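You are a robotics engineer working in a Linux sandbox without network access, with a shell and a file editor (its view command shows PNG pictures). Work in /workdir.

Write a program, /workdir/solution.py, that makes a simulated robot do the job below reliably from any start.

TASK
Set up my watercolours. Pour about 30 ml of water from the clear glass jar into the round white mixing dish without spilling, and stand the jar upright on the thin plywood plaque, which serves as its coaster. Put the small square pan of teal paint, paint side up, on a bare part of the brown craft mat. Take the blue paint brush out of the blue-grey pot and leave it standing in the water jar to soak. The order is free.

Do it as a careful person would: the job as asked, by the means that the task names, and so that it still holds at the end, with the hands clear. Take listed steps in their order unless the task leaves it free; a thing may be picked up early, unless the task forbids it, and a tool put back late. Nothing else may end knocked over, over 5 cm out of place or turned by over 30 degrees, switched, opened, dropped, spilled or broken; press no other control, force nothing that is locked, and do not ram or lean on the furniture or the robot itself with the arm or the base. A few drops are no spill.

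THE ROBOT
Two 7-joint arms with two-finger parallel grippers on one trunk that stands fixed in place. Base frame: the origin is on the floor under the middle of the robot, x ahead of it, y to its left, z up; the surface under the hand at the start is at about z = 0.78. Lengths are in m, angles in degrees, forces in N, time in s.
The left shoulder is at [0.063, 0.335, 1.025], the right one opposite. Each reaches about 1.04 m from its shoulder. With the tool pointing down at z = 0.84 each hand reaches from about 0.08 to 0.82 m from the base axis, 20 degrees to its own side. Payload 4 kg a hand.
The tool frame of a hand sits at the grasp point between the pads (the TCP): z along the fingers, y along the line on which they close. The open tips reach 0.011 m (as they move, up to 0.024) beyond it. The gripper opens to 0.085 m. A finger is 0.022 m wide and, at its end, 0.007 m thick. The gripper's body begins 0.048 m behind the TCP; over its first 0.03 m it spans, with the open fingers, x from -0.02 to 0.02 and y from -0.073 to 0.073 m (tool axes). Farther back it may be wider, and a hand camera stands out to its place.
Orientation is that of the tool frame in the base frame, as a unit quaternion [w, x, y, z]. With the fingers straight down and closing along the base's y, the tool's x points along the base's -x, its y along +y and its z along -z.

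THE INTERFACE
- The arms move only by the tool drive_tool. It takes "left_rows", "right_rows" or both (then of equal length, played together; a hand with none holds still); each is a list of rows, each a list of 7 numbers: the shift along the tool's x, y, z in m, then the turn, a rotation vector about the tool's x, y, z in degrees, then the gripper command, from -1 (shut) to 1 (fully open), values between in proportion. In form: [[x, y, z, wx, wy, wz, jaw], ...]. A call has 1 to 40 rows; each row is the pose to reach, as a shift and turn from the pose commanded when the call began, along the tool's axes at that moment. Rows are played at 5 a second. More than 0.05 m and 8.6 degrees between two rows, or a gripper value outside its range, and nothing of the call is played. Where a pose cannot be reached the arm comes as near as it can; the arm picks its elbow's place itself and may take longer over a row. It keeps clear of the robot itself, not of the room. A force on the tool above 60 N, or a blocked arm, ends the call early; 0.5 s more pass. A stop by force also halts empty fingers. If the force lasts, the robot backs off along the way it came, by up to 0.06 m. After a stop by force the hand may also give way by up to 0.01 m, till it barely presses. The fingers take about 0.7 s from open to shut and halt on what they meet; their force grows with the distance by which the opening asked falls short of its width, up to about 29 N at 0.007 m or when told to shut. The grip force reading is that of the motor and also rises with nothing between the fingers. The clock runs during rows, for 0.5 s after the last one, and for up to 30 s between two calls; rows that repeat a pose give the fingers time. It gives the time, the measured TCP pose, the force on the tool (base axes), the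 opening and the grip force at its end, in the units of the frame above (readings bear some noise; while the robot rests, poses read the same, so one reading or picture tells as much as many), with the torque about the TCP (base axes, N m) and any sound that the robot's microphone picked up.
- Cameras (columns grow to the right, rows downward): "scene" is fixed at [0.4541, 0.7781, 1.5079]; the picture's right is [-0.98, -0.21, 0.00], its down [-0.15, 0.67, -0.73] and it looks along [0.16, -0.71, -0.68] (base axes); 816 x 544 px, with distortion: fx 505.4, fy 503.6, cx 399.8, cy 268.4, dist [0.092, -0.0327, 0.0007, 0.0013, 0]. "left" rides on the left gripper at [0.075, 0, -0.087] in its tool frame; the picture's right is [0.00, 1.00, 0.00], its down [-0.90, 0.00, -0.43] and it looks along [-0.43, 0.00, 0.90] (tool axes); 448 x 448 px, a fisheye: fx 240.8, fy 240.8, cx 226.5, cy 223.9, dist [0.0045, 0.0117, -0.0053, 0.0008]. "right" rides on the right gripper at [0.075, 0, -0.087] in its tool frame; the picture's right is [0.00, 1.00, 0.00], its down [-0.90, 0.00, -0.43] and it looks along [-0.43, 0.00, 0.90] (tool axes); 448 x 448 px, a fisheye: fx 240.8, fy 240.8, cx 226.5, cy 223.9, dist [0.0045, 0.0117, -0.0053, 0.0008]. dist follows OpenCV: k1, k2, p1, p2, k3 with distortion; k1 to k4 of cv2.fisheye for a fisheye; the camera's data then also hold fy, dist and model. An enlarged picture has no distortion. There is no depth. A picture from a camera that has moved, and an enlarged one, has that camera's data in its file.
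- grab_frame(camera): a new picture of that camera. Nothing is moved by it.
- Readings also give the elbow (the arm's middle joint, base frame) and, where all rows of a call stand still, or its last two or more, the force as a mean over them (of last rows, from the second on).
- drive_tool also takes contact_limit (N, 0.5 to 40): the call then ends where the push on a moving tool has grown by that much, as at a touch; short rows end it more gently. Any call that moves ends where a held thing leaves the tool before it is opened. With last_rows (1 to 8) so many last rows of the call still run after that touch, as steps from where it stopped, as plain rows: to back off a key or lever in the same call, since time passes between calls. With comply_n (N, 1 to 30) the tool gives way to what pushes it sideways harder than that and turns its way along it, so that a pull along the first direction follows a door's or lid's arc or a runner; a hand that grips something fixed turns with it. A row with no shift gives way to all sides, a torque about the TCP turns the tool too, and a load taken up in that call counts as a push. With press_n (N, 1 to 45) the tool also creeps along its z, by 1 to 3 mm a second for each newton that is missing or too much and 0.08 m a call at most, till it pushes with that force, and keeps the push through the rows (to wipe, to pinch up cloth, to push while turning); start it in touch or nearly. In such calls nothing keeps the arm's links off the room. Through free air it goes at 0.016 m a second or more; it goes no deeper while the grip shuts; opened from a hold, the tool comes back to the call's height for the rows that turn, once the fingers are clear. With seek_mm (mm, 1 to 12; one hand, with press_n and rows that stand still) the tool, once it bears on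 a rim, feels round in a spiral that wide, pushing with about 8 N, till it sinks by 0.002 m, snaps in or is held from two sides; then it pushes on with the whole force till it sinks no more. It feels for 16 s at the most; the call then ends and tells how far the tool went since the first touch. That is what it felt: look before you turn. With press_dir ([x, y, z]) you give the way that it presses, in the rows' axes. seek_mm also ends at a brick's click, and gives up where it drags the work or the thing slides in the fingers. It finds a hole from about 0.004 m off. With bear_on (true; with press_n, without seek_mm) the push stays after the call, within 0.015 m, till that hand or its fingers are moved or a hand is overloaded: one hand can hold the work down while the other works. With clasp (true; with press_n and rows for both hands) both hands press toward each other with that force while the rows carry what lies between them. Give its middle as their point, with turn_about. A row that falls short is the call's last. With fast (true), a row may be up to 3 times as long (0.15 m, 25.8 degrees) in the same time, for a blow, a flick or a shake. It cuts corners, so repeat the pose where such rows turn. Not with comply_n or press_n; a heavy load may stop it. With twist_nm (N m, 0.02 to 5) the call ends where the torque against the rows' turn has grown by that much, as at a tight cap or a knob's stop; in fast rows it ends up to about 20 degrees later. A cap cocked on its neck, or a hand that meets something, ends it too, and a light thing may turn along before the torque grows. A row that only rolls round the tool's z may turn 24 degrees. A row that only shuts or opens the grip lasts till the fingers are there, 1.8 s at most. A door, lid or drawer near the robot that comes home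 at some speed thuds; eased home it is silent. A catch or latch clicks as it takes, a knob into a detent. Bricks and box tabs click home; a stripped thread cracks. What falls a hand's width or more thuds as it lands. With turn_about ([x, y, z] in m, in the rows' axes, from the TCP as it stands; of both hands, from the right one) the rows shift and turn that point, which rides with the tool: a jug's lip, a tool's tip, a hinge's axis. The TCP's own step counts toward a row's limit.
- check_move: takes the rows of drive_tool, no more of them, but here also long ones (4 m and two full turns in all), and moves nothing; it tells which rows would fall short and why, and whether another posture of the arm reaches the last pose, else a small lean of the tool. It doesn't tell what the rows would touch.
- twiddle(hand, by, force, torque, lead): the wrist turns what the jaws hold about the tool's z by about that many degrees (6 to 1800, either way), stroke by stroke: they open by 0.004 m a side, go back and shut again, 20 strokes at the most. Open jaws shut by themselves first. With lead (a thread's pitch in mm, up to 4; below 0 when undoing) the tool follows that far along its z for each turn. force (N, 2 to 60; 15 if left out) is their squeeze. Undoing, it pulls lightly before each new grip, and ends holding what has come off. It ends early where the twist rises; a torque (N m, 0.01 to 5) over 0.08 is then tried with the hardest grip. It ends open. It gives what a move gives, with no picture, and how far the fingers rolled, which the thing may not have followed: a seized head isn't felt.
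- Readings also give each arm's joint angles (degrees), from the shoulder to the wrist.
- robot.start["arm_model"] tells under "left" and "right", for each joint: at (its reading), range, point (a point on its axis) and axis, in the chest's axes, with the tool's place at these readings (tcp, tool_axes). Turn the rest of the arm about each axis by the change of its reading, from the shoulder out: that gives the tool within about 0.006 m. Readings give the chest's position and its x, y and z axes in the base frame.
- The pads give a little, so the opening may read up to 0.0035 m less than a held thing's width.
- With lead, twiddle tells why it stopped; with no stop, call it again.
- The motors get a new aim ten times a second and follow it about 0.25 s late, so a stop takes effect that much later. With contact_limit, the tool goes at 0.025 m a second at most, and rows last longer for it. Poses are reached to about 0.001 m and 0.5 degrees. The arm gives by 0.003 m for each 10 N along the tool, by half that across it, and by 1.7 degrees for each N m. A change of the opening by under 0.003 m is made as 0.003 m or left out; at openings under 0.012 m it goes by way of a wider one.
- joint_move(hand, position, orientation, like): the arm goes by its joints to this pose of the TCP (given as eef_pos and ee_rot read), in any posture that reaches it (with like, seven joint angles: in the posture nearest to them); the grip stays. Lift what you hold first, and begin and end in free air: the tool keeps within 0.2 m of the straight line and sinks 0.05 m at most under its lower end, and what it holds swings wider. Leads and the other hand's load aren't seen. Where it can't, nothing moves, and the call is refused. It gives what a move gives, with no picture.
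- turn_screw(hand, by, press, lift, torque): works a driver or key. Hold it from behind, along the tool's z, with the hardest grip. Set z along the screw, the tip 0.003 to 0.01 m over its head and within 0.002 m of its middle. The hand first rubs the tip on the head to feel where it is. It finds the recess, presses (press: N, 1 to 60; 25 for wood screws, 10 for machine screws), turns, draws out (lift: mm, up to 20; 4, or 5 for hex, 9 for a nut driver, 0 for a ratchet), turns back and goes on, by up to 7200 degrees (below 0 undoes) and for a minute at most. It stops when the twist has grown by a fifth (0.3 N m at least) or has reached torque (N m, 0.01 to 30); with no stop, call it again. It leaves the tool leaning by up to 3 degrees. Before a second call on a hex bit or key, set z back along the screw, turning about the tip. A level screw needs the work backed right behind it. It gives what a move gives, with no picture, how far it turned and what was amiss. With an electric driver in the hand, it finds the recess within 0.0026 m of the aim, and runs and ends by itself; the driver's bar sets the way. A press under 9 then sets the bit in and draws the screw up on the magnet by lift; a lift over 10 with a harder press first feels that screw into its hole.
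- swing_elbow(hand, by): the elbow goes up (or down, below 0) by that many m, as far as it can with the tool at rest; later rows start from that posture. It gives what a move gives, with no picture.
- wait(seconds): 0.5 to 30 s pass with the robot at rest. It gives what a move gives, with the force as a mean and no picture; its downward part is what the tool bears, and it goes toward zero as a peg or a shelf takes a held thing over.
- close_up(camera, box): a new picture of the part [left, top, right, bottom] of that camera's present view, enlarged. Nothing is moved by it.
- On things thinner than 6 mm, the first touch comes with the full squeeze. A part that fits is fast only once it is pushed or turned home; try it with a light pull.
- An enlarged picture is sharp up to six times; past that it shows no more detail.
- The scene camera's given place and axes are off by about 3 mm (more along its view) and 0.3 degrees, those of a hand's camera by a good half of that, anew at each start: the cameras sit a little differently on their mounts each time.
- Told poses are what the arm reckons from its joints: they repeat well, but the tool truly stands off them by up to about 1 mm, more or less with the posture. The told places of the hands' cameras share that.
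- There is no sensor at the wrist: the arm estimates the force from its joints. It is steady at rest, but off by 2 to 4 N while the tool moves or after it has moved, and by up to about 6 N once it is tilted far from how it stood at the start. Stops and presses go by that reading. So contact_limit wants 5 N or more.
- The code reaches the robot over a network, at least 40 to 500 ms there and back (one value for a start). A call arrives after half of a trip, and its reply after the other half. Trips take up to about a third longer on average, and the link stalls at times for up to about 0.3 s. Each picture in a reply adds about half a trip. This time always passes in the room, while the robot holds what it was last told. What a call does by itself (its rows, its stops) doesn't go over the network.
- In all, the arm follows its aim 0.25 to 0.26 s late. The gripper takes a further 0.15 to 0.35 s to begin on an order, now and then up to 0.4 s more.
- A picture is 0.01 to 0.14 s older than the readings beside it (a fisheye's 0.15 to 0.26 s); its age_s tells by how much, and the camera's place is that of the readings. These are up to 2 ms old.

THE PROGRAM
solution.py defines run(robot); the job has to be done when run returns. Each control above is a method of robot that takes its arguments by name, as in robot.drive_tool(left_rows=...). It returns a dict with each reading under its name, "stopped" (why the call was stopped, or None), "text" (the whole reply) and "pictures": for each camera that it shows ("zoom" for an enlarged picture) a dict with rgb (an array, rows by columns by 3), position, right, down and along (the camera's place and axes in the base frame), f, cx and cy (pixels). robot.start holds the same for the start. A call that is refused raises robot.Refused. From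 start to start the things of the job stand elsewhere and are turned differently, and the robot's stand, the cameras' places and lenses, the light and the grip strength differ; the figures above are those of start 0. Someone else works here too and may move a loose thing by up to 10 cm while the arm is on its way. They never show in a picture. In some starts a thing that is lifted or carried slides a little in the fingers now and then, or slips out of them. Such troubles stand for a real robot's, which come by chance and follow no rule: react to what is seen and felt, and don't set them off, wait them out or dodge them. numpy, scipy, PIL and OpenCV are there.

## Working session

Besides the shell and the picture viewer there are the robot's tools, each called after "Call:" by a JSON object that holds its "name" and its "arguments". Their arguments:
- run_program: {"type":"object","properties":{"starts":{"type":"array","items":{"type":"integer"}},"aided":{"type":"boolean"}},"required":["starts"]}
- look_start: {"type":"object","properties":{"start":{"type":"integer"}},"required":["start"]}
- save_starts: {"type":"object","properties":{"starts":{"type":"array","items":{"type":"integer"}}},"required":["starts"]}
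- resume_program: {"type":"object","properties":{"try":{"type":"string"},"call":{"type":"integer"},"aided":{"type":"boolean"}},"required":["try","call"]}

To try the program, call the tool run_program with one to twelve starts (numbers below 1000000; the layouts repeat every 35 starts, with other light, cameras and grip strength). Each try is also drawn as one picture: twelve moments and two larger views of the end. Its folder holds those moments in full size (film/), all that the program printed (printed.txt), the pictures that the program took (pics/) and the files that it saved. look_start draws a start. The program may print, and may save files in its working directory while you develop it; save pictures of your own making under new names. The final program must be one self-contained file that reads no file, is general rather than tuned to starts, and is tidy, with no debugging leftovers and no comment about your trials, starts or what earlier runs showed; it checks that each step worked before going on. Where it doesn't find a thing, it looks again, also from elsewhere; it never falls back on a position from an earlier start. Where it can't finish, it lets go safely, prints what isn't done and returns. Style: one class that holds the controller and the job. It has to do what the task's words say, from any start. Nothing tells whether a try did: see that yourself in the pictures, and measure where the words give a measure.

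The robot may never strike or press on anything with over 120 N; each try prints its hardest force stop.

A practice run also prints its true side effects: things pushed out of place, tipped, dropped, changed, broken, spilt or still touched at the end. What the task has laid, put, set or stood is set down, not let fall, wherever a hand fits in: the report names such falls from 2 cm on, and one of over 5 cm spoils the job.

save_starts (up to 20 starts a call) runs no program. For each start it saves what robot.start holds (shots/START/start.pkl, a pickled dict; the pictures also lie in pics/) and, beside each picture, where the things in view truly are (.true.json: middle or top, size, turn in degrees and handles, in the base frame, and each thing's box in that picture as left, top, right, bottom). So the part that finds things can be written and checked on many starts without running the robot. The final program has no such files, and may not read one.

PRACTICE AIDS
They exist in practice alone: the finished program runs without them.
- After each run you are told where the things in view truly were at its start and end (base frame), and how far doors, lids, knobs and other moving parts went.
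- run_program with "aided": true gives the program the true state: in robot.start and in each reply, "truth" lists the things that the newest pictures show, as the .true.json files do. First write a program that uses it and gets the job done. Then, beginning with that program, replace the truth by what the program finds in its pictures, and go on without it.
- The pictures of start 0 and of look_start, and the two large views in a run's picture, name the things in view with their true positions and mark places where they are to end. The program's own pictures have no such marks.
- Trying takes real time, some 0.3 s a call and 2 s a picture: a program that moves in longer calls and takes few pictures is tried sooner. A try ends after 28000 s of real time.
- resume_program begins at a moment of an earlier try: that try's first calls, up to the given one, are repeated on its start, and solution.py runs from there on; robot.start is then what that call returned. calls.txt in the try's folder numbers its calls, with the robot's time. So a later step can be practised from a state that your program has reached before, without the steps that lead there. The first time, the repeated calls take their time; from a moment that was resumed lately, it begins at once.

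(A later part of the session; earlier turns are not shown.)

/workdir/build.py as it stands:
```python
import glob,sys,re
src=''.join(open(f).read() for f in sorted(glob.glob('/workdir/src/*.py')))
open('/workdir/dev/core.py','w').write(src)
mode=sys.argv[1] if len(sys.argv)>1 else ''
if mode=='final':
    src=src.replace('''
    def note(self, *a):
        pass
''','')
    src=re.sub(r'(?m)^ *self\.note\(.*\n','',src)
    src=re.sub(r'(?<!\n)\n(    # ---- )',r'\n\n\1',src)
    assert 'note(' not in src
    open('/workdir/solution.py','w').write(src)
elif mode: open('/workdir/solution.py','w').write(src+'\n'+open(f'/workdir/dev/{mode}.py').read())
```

```bash
cd /workdir && cat src/60_job.py
```

```text
    # ---- taking and leaving things ----

    def holding(self):
        hand, name, _ = self.held
        return HOLDING[name][0] < self.width(hand) < HOLDING[name][1]

    def check_hold(self):
        if not self.holding():
            raise RuntimeError(f"the {self.held[1]} is not in the fingers")

    def take(self, hand, name, grasp, pose):
        """Go the last bit to a grasp and shut the fingers on the thing that is at the pose."""
        self.glide(hand, grasp, step=0.005, contact_limit=12)
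        self.held = hand, name, np.linalg.inv(grasp) @ pose
        if name in ("brush", self.brush_in):
            self.brush = self.brush_in = None
        self.grip(hand, -1.0)
        self.check_hold()

    def release(self, hand):
        """Open the fingers and draw them straight back."""
        _, name, pose = self.held
        self.at[name] = np.r_[(self.pose(hand) @ pose)[:2, 3], 0.0]
        self.grip(hand, CLEAR_JAW[name])
        self.held = None
        self.glide(hand, self.backed(self.pose(hand), 0.075), step=0.02)
        self.jaw[hand] = 1.0

    def refresh(self):
        """See with both hands whether someone has moved any of the things that stand on the desk; tells which."""
        views, moved = [self.look(hand) for hand in HANDS], []
        for name in sorted(SIZE.keys() & self.at.keys() - {self.held[1]}):
            place, score = max((self.spot(name, [view], self.at[name]) for view in views), key=lambda found: found[1])
            self.note("refresh", name, place, score)
            shift = place[:2] - self.at[name][:2]
            if score > GOOD_MATCH[name] + 0.1 and np.linalg.norm(shift) > 0.012:
                self.at[name] = place
                moved.append(name)
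                if name == self.brush_in:
                    self.brush[:2, 3] += shift
        return moved

    def stretches(self, line):
        """The jar's way, cut short near the plaque, which it would push along if it slid down unseen."""
        line = np.array(self.paced(line, 0.004, 1.0))
        places = (line @ self.held[2])[:, :2, 3]
        close = np.linalg.norm(places - self.at["plaque"][:2], axis=1) < SIZE["jar"][0] + SIZE["plaque"][0] + 0.004
        run = np.cumsum(np.linalg.norm(np.diff(places, axis=0), axis=1) * close[1:])
        return np.split(line, np.flatnonzero(np.diff(np.ceil(run / 0.035))) + 2)

    def carry(self, hand, options, onward=0.0, ignore=()):
        """Carry what the hand holds, as low as it can go, to the best of some options; tells which."""
        _, name, pose = self.held
        hull = self.hull(pose, HULL[name])
        costs = self.option_costs(hand, options, hull, [name, *ignore]) + self.crowding(options[:, 0], hull, [name]) + onward
        best, (up, across, down) = self.choose(hand, options, costs, hull, [name], (0.0, 0.012, 0.03, 0.06))
        *stretches, last = self.stretches(np.concatenate([up, across])) if name == "jar" else [across]
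        if not self.near(up[0], self.pose(hand), 0.002, 1.0):
            self.glide(hand, up, step=0.015)
        for stretch in stretches:
            self.glide(hand, stretch, step=0.022, turn=5.0)
            if self.check_jar(hand, upright=False)[0]:
                self.check_jar(hand)
                if (self.pose(hand) @ self.held[2])[2, 3] < TABLE + 0.009:
                    raise RuntimeError("the jar has slid down in the fingers")
        self.glide(hand, last, down, step=0.022, turn=5.0)
        self.check_hold()
        return best

    def set_aside(self, hand):
        """Stand the held jar or pan on the nearest free part of the desk, unless it has slid down onto the desk."""
        _, name, pose = self.held
        now = self.pose(hand) @ pose
        if name == "jar":
            place, score = self.spot("jar", [self.look(hand)], now[:2, 3], 0.05)
            self.note("near", "jar", place, score)
            if score > 0.85:
                self.lower(hand, self.pose(hand))
                return
        spots = now[:2, 3] + self.grid((-0.12, -0.12), (0.12, 0.12), 0.02).reshape(-1, 2)
        spots = spots[self.inside_desk(spots) > 0.06]
        stands = self.frame(self.on_table(spots), self.heading_of(now)) @ np.linalg.inv(pose)
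        costs = 10 * np.linalg.norm(spots - now[:2, 3], axis=1)
        for other in SIZE.keys() & self.at.keys() - {name}:
            costs += 200 * np.maximum(SIZE[other][0] + 0.07 - np.linalg.norm(spots - self.at[other][:2], axis=1), 0)
        options = np.stack([self.raised(stands, 0.018), stands, self.backed(stands, 0.075)], 1)
        self.lower(hand, stands[self.carry(hand, options, costs)])

    def let_go(self):
        """After a mishap, put down what is still held and free the hand; empty fingers rise before they open."""
        if self.held is None:
            return
        hand, name, pose = self.held
        try:
            self.check_hold()
            if name == "brush":
                self.dip_brush(hand, "pot")
            else:
                self.set_aside(hand)
        except (RuntimeError, self.robot.Refused):
            empty, now = self.grip(hand, -1.0) < 0.003, self.pose(hand)
            lowest = np.min(self.apply(now @ pose, HULL[name][:, :3])[:, 2] - HULL[name][:, 3])
            self.play(hand, self.paced([now, self.raised(now, 0.06 if empty else TABLE - lowest)], 0.004, 5.0),
                      contact_limit=7)
        self.release(hand)

    # ---- the paint pan ----

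    def pan_grasps(self):
        headings = (self.at["pan"][2] + np.arange(0, 360, 90) + 180) % 360 - 180
        grasps = self.tool(self.on_table(self.at["pan"], PAN_GRIP_HEIGHT), headings)
        return np.stack([self.raised(grasps, 0.11), grasps], 1)

    def pan_places(self):
        """Poses that put the pan on bare mat, and a cost that favours much bare mat around it."""
        spots = self.grid(DESK_LOW, DESK_HIGH, 0.008).reshape(-1, 2)
        room = self.read_chart(self.bare_mat, spots)
        if room.max() < 0.036:
            raise RuntimeError("no bare part of the mat is large enough")
        roomy = room > min(room.max() - 0.006, 0.05)
        spots, room = np.repeat(spots[roomy], 4, 0), np.repeat(room[roomy], 4)
        headings = self.at["mat"][2] + 90.0 * np.arange(len(spots))
        places = self.tool(self.on_table(spots, PAN_GRIP_HEIGHT), headings)
        return np.stack([self.raised(places, 0.018), places], 1), 150 * (room.max() - room)

    def place_pan(self):
        places, cramped = self.pan_places()
        hand = self.best_hand(lambda hand: self.option_costs(hand, self.pan_grasps(), ignore=["pan"]).min()
                              + self.option_costs(hand, places, ignore=["pan"]).min())
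        self.make_room(hand)
        for _ in range(4):
            grasps = self.pan_grasps()
            best, legs = self.choose(hand, grasps, self.option_costs(hand, grasps, ignore=["pan"]))
            self.glide(hand, *legs)
            if self.locate("pan", hand) > 0.015:
                continue
            grasp = min(self.pan_grasps()[:, 1], key=lambda pose: np.abs(pose - grasps[best, 1]).sum())
            self.glide(hand, self.raised(grasp, 0.04))
            if self.locate("pan", hand) < 0.008:
                break
        else:
            raise RuntimeError("the pan doesn't stay in one place")
        self.take(hand, "pan", grasp, grasp @ np.linalg.inv(self.tool(PAN_GRIP_HEIGHT * UP)))
        self.glide(hand, self.raised(grasp, 0.018), step=0.01)
        self.refresh()
        self.lower(hand, places[self.carry(hand, places, cramped), 1])
        self.release(hand)

    # ---- the jar ----

    def jar_grip(self):
        """The tool's pose in the jar's frame, as it is meant to be."""
        return self.backed(self.tool(JAR_GRIP_HEIGHT * UP, 0.0, JAR_LEAN), 0.002)

    def jar_grasps(self, place):
        """For each heading: where the hand looks at a jar standing at a place, and where it grips it."""
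        grasps = self.frame(self.on_table(place), HEADINGS) @ self.jar_grip()
        return np.stack([self.raised(self.backed(grasps, 0.1), 0.025), grasps], 1)

    def pouring(self, heading, tilt):
        """The jar's pose at a tilt: it tips over its heel beside the dish till the lip is over the dish's middle."""
        t, radius = np.radians(tilt), SIZE["jar"][0]
        lip_ahead = RIM_HEIGHT * np.sin(t) - (radius - RIM_RADIUS) * np.cos(t)
        heel = np.minimum(-SIZE["dish"][0] - 0.017, LIP_BEYOND - lip_ahead)
        foot = np.stack([heel - radius * np.cos(t), 0 * t, HEEL_HEIGHT + radius * np.sin(t)], -1)
        return self.frame(self.on_table(self.at["dish"]), heading) @ self.frame(foot, 0.0, tilt)

    def pour_options(self, grip):
        return self.pouring(HEADINGS[:, None], np.array([0.0, 25.0, 50.0, 76.0])) @ grip

    @staticmethod
    def tilt_that_keeps(content):
        """The tilt at which that many ml stay in the jar."""
        tilts = np.arange(25.0, 90.0, 0.25)
        t = np.radians(tilts)[:, None]
        height = np.arange(FLOOR, RIM_HEIGHT, 0.0005) + 0.00025
        radius = np.interp(height, [SHOULDER, RIM_HEIGHT], [BORE, MOUTH])
        dry = np.clip((MOUTH - ((RIM_HEIGHT - height) * np.cos(t) + HEAD) / np.sin(t)) / radius, -1, 1)
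        kept = (radius ** 2 * (np.arccos(dry) - dry * np.sqrt(1 - dry ** 2))).sum(1) * 0.0005 * 1e6
        return np.interp(content, kept[::-1], tilts[::-1])

    def take_jar(self, hand, onward):
        """Find the jar from close by, grip it and lift it a little; gives its content."""
        for _ in range(4):
            grasps = self.jar_grasps(self.at["jar"])
            best, legs = self.choose(hand, grasps, self.option_costs(hand, grasps, ignore=["jar"]) + onward)
            self.glide(hand, *legs)
            self.at["jar"], moved = self.sight("jar", [self.look(hand)])
            if moved < 0.02:
                break
        else:
            raise RuntimeError("the jar doesn't stay in one place")
        jar = self.frame(self.on_table(self.at["jar"]), HEADINGS[best])
        jar[:2, 3] = self.gauge_jar(hand, jar, standing=True)[0][:2, 3]
        for distance in (0.06, 0.04, 0.02):
            self.glide(hand, self.backed(jar @ self.jar_grip(), distance), step=0.006, contact_limit=12)
            place = self.gauge_jar(hand, jar, standing=True)[0][:2, 3]
            if np.linalg.norm(place - jar[:2, 3]) > 0.006:
                raise RuntimeError("the jar has moved")
            jar[:2, 3] = place
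        grasp = jar @ self.jar_grip()
        self.take(hand, "jar", grasp, jar)
        self.call("wait", seconds=CALM_TIME)
        seen, content = self.gauge_jar(hand, jar, level=True)
        self.jar_bias = np.linalg.inv(jar) @ seen
        self.glide(hand, self.raised(grasp, 0.018), step=0.006)
        return content

    def check_jar(self, hand, upright=True):
        """Follow the jar if it has slid in the fingers since it was gripped; tells whether it has, and its content."""
        if upright:
            self.call("wait", seconds=CALM_TIME)
        self.check_hold()
        expected = self.pose(hand) @ self.held[2]
        jar, content = self.gauge_jar(hand, expected @ self.jar_bias, level=upright)
        jar = jar @ np.linalg.inv(self.jar_bias)
        rims = [self.backed(pose, -RIM_HEIGHT) for pose in (expected, jar)]
        self.note("ready", np.linalg.inv(rims[0]) @ rims[1])
        slid = not self.near(*rims, *((0.002, 1.5) if upright else (0.003, 2.5)))
        if slid and upright:
            self.held = hand, "jar", np.linalg.inv(self.pose(hand)) @ jar
        return slid, content

    def tip_jar(self, hand, heading, start, end):
        self.glide(hand, self.pouring(heading, np.linspace(start, end, 16)) @ np.linalg.inv(self.held[2]), step=0.012, turn=3.0)

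    def ready_to_pour(self, hand):
        """With the jar tilted short of pouring: whether it still sits as it did, over the dish."""
        slid, _ = self.check_jar(hand, upright=False)
        place, score = self.spot("dish", [self.look(hand)], self.at["dish"], 0.012)
        self.note("near", "dish", place, score)
        return not slid and score > 0.75 * GOOD_MATCH["dish"]

    def tally(self, content):
        """Work out from what is left in the jar how much has been poured."""
        if content is None:
            raise RuntimeError("the water's level doesn't show")
        self.first_ml = self.first_ml or content
        self.poured = self.first_ml - content

    def has_poured(self):
        return self.poured is not None and self.poured > ENOUGH_ML

    def pour(self, hand, onward):
        """Pour, read the level in the upright jar, and pour again while too little has gone into the dish."""
        for _ in range(7):
            self.refresh()
            heading = HEADINGS[self.carry(hand, self.pour_options(np.linalg.inv(self.held[2])), onward, ["dish"])]
            self.check_jar(hand)
            if not self.near(np.linalg.inv(self.held[2]), self.jar_grip(), 0.013, 14.0):
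                raise RuntimeError("the jar has slid too far in the fingers to pour from")
            if self.locate("dish", hand) > 0.015:
                continue
            self.note("prepour", hand, heading, self.first_ml)
            tilts = self.tilt_that_keeps(self.first_ml - WANTED_ML) + self.more_tilt + POUR_TILTS
            self.tip_jar(hand, heading, 0.0, tilts[0])
            try:
                if not self.ready_to_pour(hand):
                    continue
                self.poured = None
                self.play(hand, list(self.pouring(heading, tilts) @ np.linalg.inv(self.held[2])))
            finally:
                if self.holding():
                    self.tip_jar(hand, heading, self.tilt_of(self.pose(hand) @ self.held[2]), 0.0)
                slid, content = self.check_jar(hand)
            self.tally(content)
            self.note("poured", hand, self.poured)
            if self.has_poured():
                return
            shortfall = 0.0 if slid else WANTED_ML - self.poured
            self.more_tilt += (shortfall - REPEAT_GAIN * self.poured) / ML_PER_DEGREE
        raise RuntimeError("the pouring doesn't come off")

    def stand_options(self):
        """For each heading: the jar just above the plaque, standing on it, and the hand drawn back from it."""
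        stands = self.frame(self.on_table(self.at["plaque"], PLAQUE_TOP), HEADINGS) @ np.linalg.inv(self.held[2])
        return np.stack([self.raised(stands, 0.016), stands, self.backed(stands, 0.075)], 1)

    def stand_jar(self, hand):
        self.refresh()
        for _ in range(4):
            best = self.carry(hand, self.stand_options(), ignore=["plaque"])
            if "plaque" not in self.refresh():
                break
        else:
            raise RuntimeError("the plaque doesn't stay in one place")
        self.check_jar(hand)
        self.lower(hand, self.stand_options()[best, 1])
        self.release(hand)

    def handle_jar(self):
        """Pour if that is still to do, then stand the jar on the plaque."""
        def onward(hand):
            """For each heading of the grasp and of the pour, the least cost of what follows them."""
            swing = np.abs(HEADINGS[:, None] - HEADINGS) / 110
            stand = self.option_costs(hand, self.jar_grasps(self.at["plaque"]), ignore=["jar", "plaque"])
            pour = self.option_costs(hand, self.pour_options(self.jar_grip()), ignore=["jar", "dish"])
            after_pour = (swing + np.minimum(stand, 8 + stand / 100)).min(1)
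            return (swing + (stand if self.has_poured() else pour + after_pour)).min(1), after_pour

        hand = self.best_hand(lambda hand: np.min(
            self.option_costs(hand, self.jar_grasps(self.at["jar"]), ignore=["jar"]) + onward(hand)[0]))
        after_grasp, after_pour = onward(hand)
        self.make_room(hand)
        content = self.take_jar(hand, after_grasp - after_grasp.min())
        if self.poured is None:
            self.tally(content)
        if not self.has_poured():
            self.pour(hand, after_pour - after_pour.min())
        self.stand_jar(hand)

    # ---- the brush ----

    def brush_grasps(self):
        """Ways to take the brush by its handle: where the hand looks at it, grips it and has it lifted clear."""
        if self.brush_in:
            rolls, angles = self.grid((-180, -45), (170, -25), 10.0).reshape(-1, 2).T
            grasps = self.brush @ self.tool(BRUSH_GRIP * UP, rolls, angles)
        else:
            point, axis = self.apply(self.brush, BRUSH_GRIP * UP), self.brush[:3, 2]
            point[2] = max(point[2] + 0.012, TABLE + 0.0265)
            headings = np.degrees(np.arctan2(axis[1], axis[0])) + np.array([0, 0, 0, 180, 180])
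            grasps = self.tool(point, headings, np.array([-15, 0, 15, 25, 40]))
        return np.stack([self.backed(grasps, 0.1), grasps, self.raised(grasps, 0.122 if self.brush_in else 0.06)], 1)

    def dip_options(self, vessel, grip):
        """For each heading: the brush leaning a little, over the vessel's mouth, entering it, and on its floor."""
        aside, floor, tilt = BRUSH_REST[vessel]
        turned = self.frame(heading=-self.heading_of(grip)) @ grip
        towards = self.frame(self.on_table(self.at[vessel]), np.arange(-180, 180, 10.0))
        tips = (-0.006, 0.0, 0.13), (-0.006, 0.0, 0.095), (-0.65 * aside, 0.0, floor + 0.004)
        return np.concatenate([towards[:, None] @ self.frame(tips, 0.0, tilt - 9) @ self.frame(heading=roll) @ turned
                               for roll in np.arange(0, 360, 45.0)])

    def check_brush(self, hand):
        """See how the brush sits in the fingers now."""
        self.check_hold()
        brush = self.pose(hand) @ self.held[2]
        views = [self.zoom(each, self.apply(brush, 0.1 * UP), 0.11) for each in (hand, OTHER[hand])]
        brush, score = self.fit_brush(views, brush, (0.004, 0.001, 0.004, 1.0, 5.0, 1.0), self.pose(hand))
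        self.note("brush", "hand", brush, score)
        if score > GOOD_MATCH["brush"]:
            self.held = hand, "brush", np.linalg.inv(self.pose(hand)) @ brush

    def vessel_moved(self, vessel):
        """Whether the vessel under the brush has been moved; where the fingers hide it, only a clear sighting counts."""
        if self.held[2][0, 3] < 0:
            return vessel in self.refresh()
        place, moved = self.sight(vessel, [self.look(hand) for hand in HANDS])
        if moved > 0.009:
            self.at[vessel] = place
        return moved > 0.009

    def dip_brush(self, hand, vessel):
        """Stand the held brush in a vessel, bristles down."""
        for _ in range(4):
            best = self.carry(hand, self.dip_options(vessel, np.linalg.inv(self.held[2])), ignore=[vessel])
            self.check_brush(hand)
            if not self.vessel_moved(vessel):
                break
        else:
            raise RuntimeError(f"the {vessel} doesn't stay in one place")
        over, entering, down = self.dip_options(vessel, np.linalg.inv(self.held[2]))[best]
        self.glide(hand, over, step=0.015)
        stopped = self.play(hand, self.paced([over, entering, down], 0.005, 5.0), contact_limit=9)
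        self.check_hold()
        if stopped and self.pose(hand)[2, 3] > down[2, 3] + 0.018:
            self.glide(hand, over, step=0.015)
            raise RuntimeError(f"the brush met something on its way into the {vessel}")

    def soak_brush(self):
        def costs(hand):
            grasps = self.brush_grasps()
            dips = [self.option_costs(hand, self.dip_options("jar", grip), ignore=["jar", "brush"]).min()
                    for grip in np.linalg.inv(self.brush) @ grasps[:1 if self.brush_in else None, 1]]
            return self.option_costs(hand, grasps, ignore=["brush"]) + dips

        hand = self.best_hand(lambda hand: costs(hand).min())
        self.make_room(hand)
        self.jaw[hand] = CLEAR_JAW["brush"]
        for _ in range(4):
            grasps = self.brush_grasps()
            best, legs = self.choose(hand, grasps, costs(hand))
            self.glide(hand, *legs)
            name = self.brush_in or "brush"
            self.at[name], _ = self.sight(name, [self.look(each) for each in HANDS])
            middle = self.on_table(self.at[name], 0.14 if self.brush_in else 0.0)
            views = [self.zoom(each, middle, 0.11) for each in (hand, OTHER[hand])]
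            self.brush, score = self.sight_brush(views, self.brush_in)
            if score < GOOD_MATCH["brush"]:
                raise RuntimeError("the brush is not where it was")
            look, grasp, lifted = min(self.brush_grasps(), key=lambda option: np.abs(option - grasps[best]).sum())
            if self.near(grasp, grasps[best, 1], 0.015, 12.0):
                break
        else:
            raise RuntimeError("the brush doesn't stay in one place")
        self.glide(hand, self.backed(grasp, 0.06), step=0.02)
        self.take(hand, "brush", grasp, self.brush)
        self.glide(hand, lifted, step=0.012)
        self.check_brush(hand)
        self.dip_brush(hand, "jar")
        self.release(hand)

    # ---- the job ----

    def open_steps(self):
        """What the last survey leaves to do: each step's wording, the things that it needs and its method."""
        steps = []
        if "pan" not in self.seen or self.read_chart(self.bare_mat, self.at["pan"][None])[0] < 0.031:
            steps.append(("the paint pan is not on the mat", {"pan", "mat"}, self.place_pan))
        if not self.has_poured():
            steps.append(("the water is not poured", {"jar", "dish", "plaque"}, self.handle_jar))
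        elif not self.is_at("jar", self.at.get("plaque"), 0.012):
            steps.append(("the jar is not on its coaster", {"jar", "dish", "plaque"}, self.handle_jar))
        if "brush" not in self.seen or self.brush_in != "jar":
            steps.append(("the brush is not in the jar", {"brush", "jar", "pot"}, self.soak_brush))
        return steps

    def run(self):
        tries = collections.Counter()
        for _ in range(24):
            try:
                self.let_go()
                self.survey()
                due = [(needs - self.seen, step) for _, needs, step in self.open_steps() if tries[step] < 6]
                if not due:
                    break
                missing, step = due[0]
                tries[step] += 3 if missing else 1
                if missing:
                    raise RuntimeError(f"can't find the {' or the '.join(sorted(missing))}")
                self.note("step", step.__name__)
                step()
                self.unable = dict.fromkeys(HANDS, 0)
            except (RuntimeError, self.robot.Refused) as trouble:
                print(f"Trouble: {trouble}.")
                self.note("TROUBLE", str(trouble))
        left = [wording for wording, _, _ in self.open_steps()]
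        print(f"Not done: {'; '.join(left)}." if left else f"Done; {self.poured:.0f} ml went into the dish.")


def run(robot):
    Watercolours(robot).run()
```

```bash
cd /workdir && cat src/30_geom.py src/40_find.py src/50_plan.py
```

```text
    # ---- geometry ----

    @staticmethod
    def unit(vector):
        return vector / (np.linalg.norm(vector, axis=-1, keepdims=True) + 1e-12)

    @staticmethod
    def frame(position=(0.0, 0.0, 0.0), heading=0.0, tilt=0.0):
        """Poses whose x points along `heading` and whose z leans that way by `tilt` degrees."""
        position = np.asarray(position, float)
        a, t, _ = np.broadcast_arrays(np.radians(heading), np.radians(tilt), position[..., 0])
        pose = np.zeros(a.shape + (4, 4))
        pose[..., :3, 0] = np.stack([np.cos(a) * np.cos(t), np.sin(a) * np.cos(t), -np.sin(t)], -1)
        pose[..., :3, 1] = np.stack([-np.sin(a), np.cos(a), 0 * a], -1)
        pose[..., :3, 2] = np.stack([np.cos(a) * np.sin(t), np.sin(a) * np.sin(t), np.cos(t)], -1)
        pose[..., :3, 3], pose[..., 3, 3] = position, 1.0
        return pose

    def tool(self, position, heading=0.0, lean=0.0):
        """Tool poses with the fingers `lean` degrees off straight down, toward `heading`, camera on top."""
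        return self.frame(position, heading, -lean) @ np.diag([1.0, -1.0, -1.0, 1.0])

    @staticmethod
    def apply(pose, points):
        return np.asarray(points) @ pose[:3, :3].T + pose[:3, 3]

    def raised(self, pose, height):
        return self.frame(np.multiply.outer(height, UP)) @ pose

    def backed(self, pose, distance):
        return pose @ self.frame(-distance * UP)

    @staticmethod
    def near(pose, other, distance, degrees):
        turn = Rotation.from_matrix(pose[:3, :3].T @ other[:3, :3]).magnitude()
        return np.linalg.norm(pose[:3, 3] - other[:3, 3]) < distance and np.degrees(turn) < degrees

    @staticmethod
    def heading_of(pose):
        return np.degrees(np.arctan2(pose[1, 0], pose[0, 0]))

    @staticmethod
    def tilt_of(pose):
        return np.degrees(np.arccos(np.clip(pose[2, 2], -1, 1)))

    @staticmethod
    def grid(low, high, step):
        return np.stack(np.meshgrid(*(np.arange(a, b + 1e-9, step) for a, b in zip(low, high)), indexing="ij"), -1)

    @staticmethod
    def on_table(xy, height=0.0):
        xy = np.asarray(xy, float)[..., :2]
        return np.concatenate([xy, np.full(xy.shape[:-1] + (1,), TABLE + height)], -1)

    @staticmethod
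    def contour(half_length, half_width, corner, height, count=96):
        """Evenly spaced points, anticlockwise, of a rounded rectangle or a circle."""
        angle = (np.arange(720) + 0.5) * np.pi / 360
        ray = np.stack([np.cos(angle), np.sin(angle)], 1)
        line = np.sign(ray) * [half_length - corner, half_width - corner] + corner * ray
        line = np.vstack([line, line[:1]])
        run = np.r_[0, np.cumsum(np.linalg.norm(np.diff(line, axis=0), axis=1))]
        at = np.arange(count) * run[-1] / count
        return np.stack([np.interp(at, run, line[:, 0]), np.interp(at, run, line[:, 1]), np.full(count, height)], 1)

    # ---- pictures ----

    @staticmethod
    def project(view, points):
        offset = np.asarray(points) - view["position"]
        x, y, z = (offset @ view[axis] for axis in ("right", "down", "along"))
        if view.get("model") == "fisheye":
            radius = np.hypot(x, y) + 1e-12
            angle = np.arctan2(radius, z)
            scale = angle * np.polyval([*view["dist"][::-1], 1.0], angle ** 2) / radius
            scale = np.where(angle < 1.1, scale, 1e3)
        else:
            scale = 1.0 / np.maximum(z, 1e-3)
        return np.stack([view["cx"] + view["f"] * x * scale, view["cy"] + view.get("fy", view["f"]) * y * scale], -1)

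    def sample(self, view, colour, points):
        """A colour of the picture where the points appear in it; NaN outside of it."""
        image = np.log(view["rgb"].astype(np.float32) + 8) @ np.float32(colour)
        pixels = self.project(view, points)
        return ndimage.map_coordinates(image, [pixels[..., 1], pixels[..., 0]], order=1, cval=np.nan)

    def tint(self, view, colour, points):
        """That colour less the desk top's."""
        return self.sample(view, colour, points) - view["desk"] @ colour
    # ---- finding things ----

    def outline_score(self, view, cells, outline, turns):
        """For each turn and cell, how clearly the outline shows around it (1 at most), and the cells in view."""
        *shape, colour, contrast = outline
        step = cells[1, 0, 0] - cells[0, 0, 0]
        plane = self.on_table(cells, shape[3])
        top = self.tint(view, colour, plane)
        seen = np.isfinite(top)
        if sum(colour) == 0:
            top = np.clip(top, 0.5 * contrast, 4 * contrast)
        else:
            top[self.tint(view, GREEN, plane) < GRIPPER_DARK] = np.nan
        field = -3.0 * np.stack([ndimage.gaussian_filter(top, 1.2, order=order) for order in ((1, 0), (0, 1))])
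        field = np.nan_to_num(field / np.hypot(np.linalg.norm(field, axis=0), contrast))
        points = self.contour(*shape)[:, :2]
        half = int(np.hypot(*shape[:2]) / step) + 2
        score = np.zeros((len(turns),) + top.shape, np.float32)
        for total, turn in zip(score, turns):
            line = points @ self.frame(heading=turn)[:2, :2].T
            along = self.unit(np.roll(line, -1, 0) - np.roll(line, 1, 0))
            for layer, weight in zip(field, [along[:, 1], -along[:, 0]]):
                kernel = np.zeros((2 * half + 1,) * 2)
                np.add.at(kernel, tuple(np.round(line / step).astype(int).T + half), weight / len(line))
                total += cv2.filter2D(layer, -1, kernel, borderType=cv2.BORDER_CONSTANT)
        return score, seen

    def rim_score(self, view, cells):
        """The same for the clear jar, whose rim shows as a thin light ring."""
        *shape, colour, contrast = OUTLINE["jar"]
        step, plane = cells[1, 0, 0] - cells[0, 0, 0], self.on_table(cells, RIM_HEIGHT)
        top = self.tint(view, colour, plane).astype(np.float32)
        seen, score = np.isfinite(top), 0.0
        for point in self.contour(*shape, count=40)[:, 1::-1]:
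            inner, ring, outer = (cv2.warpAffine(top, np.column_stack([np.eye(2), -scale * point / step]),
                                                 top.shape[::-1], borderValue=np.nan) for scale in (0.875, 1.0, 1.125))
            score = score + np.clip(np.nan_to_num(ring - np.maximum(inner, outer)) / contrast, 0, 1) / 40
        return score[None], seen

    def mistakable(self, name, view, cells):
        """The cells where the dish's rim could be taken for the jar's, or the held jar's for the dish's."""
        if name == "jar" and "dish" in self.at:
            rim, angle = self.on_table(self.at["dish"], SIZE["dish"][1]), 0.04
        elif name == "dish" and self.held and self.held[1] == "jar":
            rim, angle = self.apply(self.pose(self.held[0]) @ self.held[2], RIM_HEIGHT * UP), 0.08
        else:
            return False
        rays = self.unit(self.on_table(cells, SIZE[name][1]) - view["position"])
        return rays @ self.unit(rim - view["position"]) > np.cos(angle)

    def spot(self, name, views, near=None, span=0.13):
        """The best match for a thing, near a place or anywhere on the desk: (x, y, turn) and its score."""
        margin = span + np.hypot(*OUTLINE[name][:2]) + 0.015
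        low, high = (DESK_LOW, DESK_HIGH) if near is None else (near[:2] - margin, near[:2] + margin)
        cells = self.grid(low, high, 0.006 if name == "mat" else 0.002)
        turns = {"pan": np.arange(0, 90, 6.0), "plaque": np.arange(0, 180, 4.0),
                 "mat": np.arange(0, 180, 2.0), "brush": np.arange(0, 180, 3.0)}.get(name, [0.0])
        total, weights, slack = 0.0, 0.0, 7 if name == "jar" else 3
        for view in views:
            score, seen = (self.rim_score(view, cells) if name == "jar"
                           else self.outline_score(view, cells, OUTLINE[name], turns))
            seen[self.mistakable(name, view, cells)] = False
            weight = seen / np.linalg.norm(self.on_table(cells) - view["position"], axis=-1) ** 4
            total = total + weight * (score + 2 * ndimage.maximum_filter(score, (1, slack, slack))) / 3
            weights = weights + weight
        score = total / (weights + 1e-9) * (self.inside_desk(cells) > 0.01)
        if near is not None:
            score[:, np.linalg.norm(cells - near[:2], axis=-1) > span] = 0
        best = np.unravel_index(score.argmax(), score.shape)
        return np.array([*cells[best[1:]], turns[best[0]]]), score[best]

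    def sight(self, name, views):
        """Where some pictures show a thing that has to be near its last place, and how far from that it is."""
        place, score = self.spot(name, views, self.at[name])
        self.note("near", name, place, score)
        moved = np.linalg.norm(place[:2] - self.at[name][:2])
        if score < GOOD_MATCH[name] * (0.75 if moved < 0.02 else 1.0):
            raise RuntimeError(f"the {name} is not where it was")
        return place, moved

    def edge_strength(self, view, points, colour, half_width, reach):
        """Across a closed curve: its outward normals, offsets along them, and how well each offset shows an
        edge where the colour falls off or, given a half width, a line of that colour."""
        along = self.unit(np.roll(points, -1, 0) - np.roll(points, 1, 0))
        normals = self.unit(np.cross(along, view["position"] - points))
        step = np.linalg.norm(points.mean(0) - view["position"]) / view["f"] / 2
        shift = int(round(half_width / step))
        margin, count = shift + 8, int(reach / step) + 1
        offsets = np.arange(-count - margin, count + margin + 1) * step
        strips = points + np.multiply.outer([-4 * step, 0, 4 * step], along)
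        profile = self.sample(view, colour, strips[:, :, None] + offsets[:, None] * normals[:, None]).mean(0)
        fall = np.nan_to_num(-6.0 * ndimage.gaussian_filter1d(profile, 2.4, order=1))
        if shift:
            outer, inner = np.roll(fall, -shift, 1), -np.roll(fall, shift, 1)
            fall = 1.3 * np.minimum(outer, inner) + 0.1 * (outer + inner)
        return normals, offsets[margin:-margin], fall[:, margin:-margin]

    def fit(self, view, curves, looks, guess, leeway, reaches=(0.004, 0.002, 0.001, 0.0007)):
        """Move the parameters of some curves onto the picture's edges; gives them and each curve's share that fits."""
        guess = np.array(guess, float)
        value = guess.copy()
        for reach in reaches:
            normals, found, trust = [], [], []
            for points, (colour, half_width) in zip(curves(value), looks):
                normal, offsets, strength = self.edge_strength(view, points, colour, half_width, reach)
                peak = strength.max(1, keepdims=True)
                cap = np.maximum(strength - peak + 0.15 * np.abs(peak), 0) + 1e-12
                cap *= np.abs(np.arange(len(offsets)) - strength.argmax(1)[:, None]) <= 3
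                normals.append(normal)
                found.append(cap @ offsets / cap.sum(1))
                trust.append(np.clip(peak[:, 0] / 0.04 - 1, 0, 1))
            normals, found, trust = np.vstack(normals), np.hstack(found), np.hstack(trust)
            now = np.vstack(curves(value))
            slope = np.stack([((np.vstack(curves(value + 1e-3 * nudge)) - now) * normals).sum(1) * 1e3
                              for nudge in np.diag(leeway)], 1)
            change, prior = np.zeros(len(value)), 0.0007 ** 2
            for scale in np.geomspace(reach, reach / 3, 6):
                weight = trust / (1 + ((found - slope @ change) / scale) ** 2) ** 2
                change = np.linalg.solve(slope.T @ (slope * weight[:, None]) + prior * np.eye(len(value)),
                                         slope.T @ (weight * found) + prior * (guess - value) / leeway)
            value += change * leeway
        fits = trust * (np.abs(found - slope @ change) < 0.7 * reaches[-1])
        return value, fits.reshape(len(looks), -1).mean(1)

    def locate(self, name, hand):
        """Look for a flat thing around its last place with one hand's camera and fit its outline."""
        view = self.look(hand)
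        place, moved = self.sight(name, [view])
        *shape, colour, _ = OUTLINE[name]
        outline = self.contour(*shape)
        place, (share,) = self.fit(view, lambda v: [self.apply(self.frame(self.on_table(v), v[2]), outline)],
                                   [(colour, 0.0)], place, np.array([0.004, 0.004, 5.0]), (0.004, 0.003, 0.002))
        self.note("locate", name, place, share)
        if share < 0.5:
            raise RuntimeError(f"the {name} doesn't show clearly")
        self.at[name] = place
        return moved

    def gauge_jar(self, hand, guess, standing=False, level=False):
        """Fit the jar's rim in a close picture; gives its pose and, if its level is wanted and shows, its ml."""
        view = self.zoom(hand, self.apply(guess, 0.07 * UP), 0.066)
        rim, water = self.contour(*[RIM_RADIUS] * 3, 0.0), self.contour(*[BORE] * 3, 0.0)
        looks = [(LIGHT, RIM_HALF_WIDTH), (WATER, 0.0)]
        top = self.apply(guess, RIM_HEIGHT * UP)

        def mouth(value):
            pose = self.frame(top + value[:3])
            pose[:3, :3] = guess[:3, :3] @ Rotation.from_rotvec([value[3], value[4], 0]).as_matrix()
            return pose

        def curves(value):
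            pose = mouth(value)
            return [self.apply(pose, rim), self.apply(pose, -value[5] * UP) + water]

        def water_score(value):
            strength = self.edge_strength(view, curves(value)[1], WATER, 0.0, 0.0008)[2]
            return np.clip(strength.max(1), 0, 0.25).mean()

        play = 0.002 if standing else 0.1
        leeway = np.array([0.01, 0.01, 0.003 if standing else 0.01, play / 3, play, 0.02])
        value, (share,) = self.fit(view, lambda v: curves(v)[:1], looks[:1], np.zeros(6), leeway,
                                   (0.012, 0.008, 0.004, 0.002, 0.001))
        if share < 0.45 or np.abs(value[3:5]).max() > 0.35:
            raise RuntimeError("the jar doesn't show clearly")
        content = None
        if level:
            filled = max((value + [0, 0, 0, 0, pitch, depth] for depth in np.arange(0.025, 0.082, 0.0015)
                          for pitch in np.arange(-0.05, 0.051, 0.025)), key=water_score)
            filled, shares = self.fit(view, curves, looks, filled, leeway, (0.002, 0.0015, 0.001, 0.0007))
            self.note("shares", shares)
            if shares.min() > 0.4:
                value, content = filled, (RIM_HEIGHT - FLOOR - filled[5]) * ML_PER_M
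        self.note("gauge", standing, self.backed(mouth(value), RIM_HEIGHT), content or 0, np.array([share]), value)
        return self.backed(mouth(value), RIM_HEIGHT), content

    def brush_score(self, view, poses):
        """For each pose, the share of the blue handle that shows there, less what shows beyond its ends."""
        along = np.r_[BRUSH_FERRULE - 0.006, np.linspace(BRUSH_FERRULE + 0.006, BRUSH_LENGTH - 0.003, 16), BRUSH_LENGTH + 0.005]
        weights = np.r_[-2.0, 2.0, np.ones(14), 3.0, -3.0] / 19
        radius = np.interp(along, [0.05, 0.075, 0.2], [0.005, 0.007, 0.0037])[:, None]
        centres = poses[:, None, :3, 3] + along[:, None] * poses[:, None, :3, 2]
        rays = centres - view["position"]
        across = self.unit(np.cross(poses[:, None, :3, 2], rays))
        clear = radius + 0.002 + 1.5 * np.linalg.norm(rays, axis=-1, keepdims=True) / view["f"]
        points = np.stack([centres + offset * across for offset in (radius / 2, -radius / 2, clear, -clear)])
        blue = np.clip(np.nan_to_num(self.tint(view, BLUE, points)), 0.15, 0.7)
        contrast = 0.75 * (blue[:2].min(0) - blue[2:].max(0)) + 0.25 * (blue[:2].mean(0) - blue[2:].mean(0))
        return np.clip(contrast / 0.25, 0, 1) @ weights

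    def fit_brush(self, views, guesses, leeway, about=None):
        """Shake some guesses at the brush's pose, in the axes `about`, till it fits the pictures; gives it and its score.

        The first picture counts as true; a second camera may be a little off from it."""
        random = np.random.default_rng(0)
        guesses = np.reshape(guesses, (-1, 4, 4))
        middle = self.apply(guesses.mean(0), BRUSH_LENGTH / 2 * UP)
        views = [view for view in views if np.isfinite(self.sample(view, BLUE, middle[None])).all()] or views
        source, value = np.arange(5000) % len(guesses), np.zeros((5000, 9))
        for scale in np.geomspace(1.0, 0.1, 9):
            value = value + scale * random.standard_normal(value.shape)
            moves = self.frame(value[:, :3] * leeway[:3])
            moves[:, :3, :3] = Rotation.from_rotvec(value[:, 3:6] * leeway[3:], degrees=True).as_matrix()
            pivots = self.backed(guesses[source], -BRUSH_LENGTH / 2) if about is None else about
            poses = pivots @ moves @ np.linalg.inv(pivots) @ guesses[source]
            scores = np.mean([self.brush_score(view, self.frame(slack * value[:, 6:]) @ poses)
                              for view, slack in zip(views, (0.0, 0.005))], 0)
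            best = np.argsort(0.01 * (value ** 2).sum(1) - scores)[:100]
            source, value = np.repeat(source[best], 50), np.repeat(value[best], 50, 0)
        return poses[best[0]], scores[best[0]]

    def sight_brush(self, views, vessel):
        """The brush's pose in a vessel or, with none, lying on the desk, and how well it shows there."""
        if vessel:
            aside, height, tilt = BRUSH_REST[vessel]
            guesses = (self.frame(self.on_table(self.at[vessel]), np.arange(0, 360, 10.0))
                       @ self.frame((-aside, 0.0, height), 0.0, tilt))
            leeway = (0.003, 0.003, 0.003, 3.0, 1.5, 0.0)
        else:
            place = self.at["brush"]
            guesses = self.backed(self.frame(self.on_table(place, 0.006), place[2] + np.array([0, 180]), 90.0),
                                  (BRUSH_LENGTH + BRUSH_FERRULE) / 2)
            leeway = (0.002, 0.004, 0.006, 3.0, 1.5, 0.0)
        pose, score = self.fit_brush(views, guesses, leeway)
        self.note("brush", vessel, pose, score)
        return pose, score

    def find_brush(self, views):
        """Look for the brush in the pot and in the jar, and failing that all over the desk."""
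        sightings = {}
        for vessel in self.seen & BRUSH_REST.keys():
            close = [self.zoom(hand, self.on_table(self.at[vessel], 0.13), 0.13) for hand in HANDS]
            sightings[vessel] = self.sight_brush(close, vessel)
        if not any(score > GOOD_MATCH["brush"] for _, score in sightings.values()):
            self.at["brush"], _ = self.spot("brush", views, self.at.get("brush", self.at.get("pot")), 0.26)
            close = [self.zoom(hand, self.on_table(self.at["brush"]), 0.13) for hand in HANDS]
            sightings[None] = self.sight_brush(close, None)
        vessel = max(sightings, key=lambda vessel: sightings[vessel][1])
        if sightings[vessel][1] > GOOD_MATCH["brush"]:
            self.brush, self.brush_in = sightings[vessel][0], vessel
            self.seen.add("brush")

    def surfaces(self, view, cells):
        """Which cells show the plain desk top, which are as light as it, and which are of the mat's brown."""
        red, yellow, light = (ndimage.gaussian_filter(self.tint(view, colour, self.on_table(cells)), 0.8)
                              for colour in (RED, YELLOW, GREEN))
        return (np.abs(red) < 0.07) & (np.abs(yellow) < 0.08) & (light > -0.6), light > -0.45, (yellow > 0.09) & (red > 0.04)

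    def find_edges(self, views):
        """Find the desk's near edge and its two sides, where its plain top ends."""
        cells = self.grid(DESK_LOW, DESK_HIGH, CHART_STEP)
        xs, ys = cells[:, 0, 0], cells[0, :, 1]
        plain = np.any([self.surfaces(view, cells)[0] for view in views], 0)
        near = xs[np.argmax(plain[:, np.abs(ys) < 0.5].mean(1) > 0.55)]
        off = ys[plain[(xs > near) & (xs < near + 0.25)].mean(0) < 0.4]
        self.desk_low = np.array([near, off[off < -0.5].max(initial=DESK_LOW[1])])
        self.desk_high = np.array([DESK_HIGH[0], off[off > 0.55].min(initial=DESK_HIGH[1])])

    def inside_desk(self, xy):
        """How far places are from the desk's edges; below 0 beyond them."""
        return np.minimum(xy - self.desk_low, self.desk_high - xy).min(-1)

    def map_desk(self, views):
        """Chart how much bare mat has been seen around each place, and the room left by things that stand about."""
        cells = self.grid(DESK_LOW, DESK_HIGH, CHART_STEP)
        mat = self.at.get("mat", np.zeros(3))
        outside_mat = np.max(np.abs((cells - mat[:2]) @ self.frame(heading=mat[2])[:2, :2]) - OUTLINE["mat"][:2], -1)
        known = cells[..., 0] < self.desk_low[0] + 0.02
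        for name in SIZE.keys() & self.seen:
            known |= np.linalg.norm(cells - self.at[name][:2], axis=-1) < SIZE[name][0] + 0.022
        if "brush" in self.seen and self.brush_in is None:
            known |= self.off_brush(self.on_table(cells)) < 0.022
        flats, bare, nearest = [], False, np.inf
        for view in views:
            plain, light, brown = self.surfaces(view, cells)
            flats.append(ndimage.binary_erosion(plain | (outside_mat < 0.02) & light, iterations=2, border_value=1))
            distance = np.linalg.norm(self.on_table(cells) - view["position"], axis=-1) + np.where(light, 0, 1)
            bare, nearest = np.where(distance < nearest, brown & (outside_mat < -0.005), bare), np.minimum(nearest, distance)
        self.bare_mat = np.maximum(self.bare_mat, ndimage.distance_transform_edt(ndimage.median_filter(bare, 3)) * CHART_STEP)
        posts, solid, layers = cells[::3, ::3], (~np.any(flats, 0) & ~known)[::3, ::3], []
        for level in np.arange(0.0, 0.42, 3 * CHART_STEP):
            for view, flat in zip(views, flats):
                eye = view["position"]
                behind = eye[:2] + (posts - eye[:2]) / max(1 - level / (eye[2] - TABLE), 0.1)
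                solid = solid & (self.read_chart(flat, behind) < 0.5) & (level < TALLEST)
            layers.append(solid)
        self.room = ndimage.distance_transform_edt(~np.dstack(layers)) * 3 * CHART_STEP - 0.008

    @staticmethod
    def read_chart(chart, xy):
        index = np.moveaxis((xy[..., :2] - DESK_LOW) / CHART_STEP, -1, 0)
        return ndimage.map_coordinates(chart.astype(float), index, order=1)

    def survey(self):
        """Look over the desk with both hands, from further places while something is missing.

        A thing is looked for around its last place, and all over the desk only if that isn't known."""
        views, self.seen = [], set()
        for x, y, lean in ((0.42, 0.20, 15.0), (0.52, 0.13, 10.0), (0.40, 0.40, 22.0)):
            for hand in sorted(HANDS, key=lambda hand: self.pose(hand)[2, 3]):
                self.jump(hand, self.tool((x, y * SIDE[hand], TABLE + 0.38), 0.0, lean))
            views += [self.look(hand) for hand in HANDS]
            self.find_edges(views)
            for name in sorted(OUTLINE.keys() - self.seen - {"brush"}):
                place, score = self.spot(name, views[-2:], self.at.get(name))
                self.note("survey", name, place, score)
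                covered = name == "plaque" and self.is_at("jar", place, 0.06)
                if score > (COVERED_MATCH if covered else GOOD_MATCH[name]):
                    self.at[name] = place
                    self.seen.add(name)
            if "brush" not in self.seen:
                self.find_brush(views[-2:])
            if self.seen == OUTLINE.keys():
                break
        self.at = {name: place for name, place in self.at.items() if name in self.seen}
        self.map_desk(views)

    def is_at(self, name, place, distance):
        """Whether the last survey has seen a thing within some distance of a place."""
        return name in self.seen and place is not None and np.linalg.norm(self.at[name][:2] - place[:2]) < distance

    def note(self, *a):
        pass

    # ---- planning ----

    def strain(self, hand, poses):
        """How awkward tool poses are for an arm: far, cramped, rolled over, or with the wrist bent or twisted much."""
        def excess(value, scale):
            return (np.maximum(value, 0) / scale) ** 2

        shoulder = np.add(self.state["chest position"], [0.06, 0.33 * SIDE[hand], 0.0])
        fingers = poses[..., :3, 2]
        wrist = poses[..., :3, 3] - HAND_LENGTH * fingers
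        distance = np.linalg.norm(wrist - shoulder, axis=-1)
        out = self.unit(wrist - shoulder)
        across = self.unit(np.cross(UP, out))
        cosine = np.clip((distance ** 2 + FOREARM ** 2 - UPPER_ARM ** 2) / (2 * distance * FOREARM), -1, 1)[..., None]
        forearm = out * cosine - np.cross(out, across) * np.sqrt(1 - cosine ** 2)
        bend = np.degrees(np.arccos(np.clip((forearm * fingers).sum(-1), -1, 1)))
        twist = np.degrees(np.arccos(np.clip(-(across * poses[..., :3, 1]).sum(-1), -1, 1)))
        return (excess(distance - 0.64, 0.04) + excess(0.42 - distance, 0.07) + excess(bend - 80, 20)
                + excess(twist - 30, 55) + excess(0.22 - wrist[..., 0], 0.06)
                + excess(-poses[..., 2, 0] - 0.4, 0.1) + excess(np.abs(poses[..., 2, 1]) - 0.35, 0.12))

    def off_brush(self, points):
        """How far points are from the brush's axis."""
        local = (points - self.brush[:3, 3]) @ self.brush[:3, :3]
        local[..., 2] -= np.clip(local[..., 2], 0, BRUSH_LENGTH)
        return np.linalg.norm(local, axis=-1)

    def crowding(self, poses, hull, ignore=()):
        """How near a hull of spheres comes to anything on the desk; large where it would touch."""
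        centres = np.swapaxes(poses[..., :3, :3] @ hull[:, :3].T + poses[..., :3, 3:], -1, -2)
        index = np.moveaxis((centres - self.on_table(DESK_LOW)) / (3 * CHART_STEP), -1, 0)
        gap = ndimage.map_coordinates(self.room, index, order=1, mode="nearest")
        for name, (radius, height) in SIZE.items():
            if name in self.at and name not in ignore:
                aside = np.linalg.norm(centres[..., :2] - self.at[name][:2], axis=-1) - radius
                above = centres[..., 2] - TABLE - height
                gap = np.minimum(gap, np.hypot(np.maximum(aside, 0), np.maximum(above, 0)))
        if self.brush is not None and "brush" not in ignore:
            gap = np.minimum(gap, self.off_brush(centres) - 0.01)
        gap = (gap - hull[:, 3]).min(-1)
        return 3 * (np.maximum(0.02 - gap, 0) / 0.02) ** 2 + 30 * np.clip((0.004 - gap) / 0.004, 0, 1)

    def hull(self, held=None, spheres=None):
        """The hand's spheres, with those of what it holds."""
        if held is None:
            return HAND_HULL
        return np.vstack([HAND_HULL, np.column_stack([self.apply(held, spheres[:, :3]), spheres[:, 3]])])

    def way(self, hand, goal, hull, ignore, rises):
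        """The best bowed and raised way to a pose: its three legs (up, across, down) and how crowded it is."""
        start = self.pose(hand)
        share = np.linspace(0, 1, 21)[:, None]
        turn = Rotation.from_matrix(start[:3, :3].T @ goal[:3, :3]).as_rotvec()
        bows = self.grid((-0.18, -0.18), (0.18, 0.18), 0.03).reshape(-1, 2)
        lowest = min(start[2, 3] + 0.02, goal[2, 3])
        ways = np.tile(start, (len(rises), len(bows), len(share), 1, 1))
        ways[..., :3, :3] = start[:3, :3] @ Rotation.from_rotvec(share * turn).as_matrix()
        ways[..., :2, 3] += share * (goal - start)[:2, 3] + 4 * share * (1 - share) * bows[:, None]
        for raised, rise in zip(ways, rises):
            raised[..., 2, 3] = np.linspace(max(start[2, 3], lowest + rise), max(goal[2, 3], lowest + rise), len(share))
        crowd = self.crowding(ways, hull, ignore)
        cost = (2 * crowd.mean(-1) + 0.3 * crowd.max(-1) + self.strain(hand, ways).mean(-1)
                + 4 * np.linalg.norm(bows, axis=1) + np.arange(len(rises))[:, None] * 0.7)
        if self.held is not None:
            cost += 100 * np.maximum(0.045 - self.inside_desk(ways[..., :2, 3]), 0).mean(-1)
        best = np.unravel_index(cost.argmin(), cost.shape)
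        return [ways[best][:1], ways[best][1:], goal[None]], crowd[best].max()

    def option_costs(self, hand, options, hull=HAND_HULL, ignore=()):
        """The cost of each option, an option being the key poses of one way to do a step."""
        return self.strain(hand, options).max(-1) + self.crowding(options, hull, ignore).max(-1)

    def choose(self, hand, options, costs, hull=HAND_HULL, ignore=(), rises=(0.0, 0.08, 0.16, 0.24)):
        """The cheapest option that the arm can do from here, and a clear way to its first pose."""
        start = self.pose(hand)
        turns = Rotation.from_matrix(start[:3, :3].T @ options[:, 0, :3, :3]).magnitude()
        costs = costs + 0.5 * turns + 20 * (turns > 2.8)
        for _ in range(10):
            best = costs.argmin()
            if costs[best] > 28:
                break
            legs, crowd = self.way(hand, options[best, 0], hull, ignore, rises)
            ok = crowd < 25 and self.can_reach(hand, [legs[0][0], *legs[1][3::4], *options[best]])
            self.note("choose", hand, best, costs[best], crowd, ok)
            if ok:
                return best, legs
            similar = [self.near(option[0], options[best, 0], 0.05, 12.0) for option in options]
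            costs = np.where(similar, np.inf, costs)
        self.unable[hand] += 1
        raise RuntimeError(f"no clear way for the {hand} hand")

    def best_hand(self, cost_for):
        """The hand that suits a step best, unless it has just proved unable."""
        return min(HANDS, key=lambda hand: cost_for(hand) + 15 * self.unable[hand])
```

```bash
cd /workdir && python3 build.py full && cat dev/full.py && cat lg.sh && ls runs | tail -5
```

```text
exec(open('/workdir/dev/spy.py').read())
class Dev(Spy):
    def note(s,kind,*a):
        super().note(kind,*a)
        if kind=='step' or kind=='prepour': s.save(a=a)
def run(robot):
    s=Dev(robot); s.run(); s.p('end',s.poured,[w for w,_,_ in s.open_steps()])
    if 'dish' in s.at: s.zoom('left',s.on_table(s.at['dish']),.13)
for d in "$@"; do echo "== $d"; grep -v "  at \|survey\|refresh\|CHECKPOINT" $d/log.txt | sed 's/stopped in row/row/; s/the force on the tool changed by.*/touch/; s/ r=[0-9]*//' | cut -c1-170; tail -4 $d/printed.txt | cut -c1-200; done
025_start95
025_start96
025_start97
025_start98
025_start99
```

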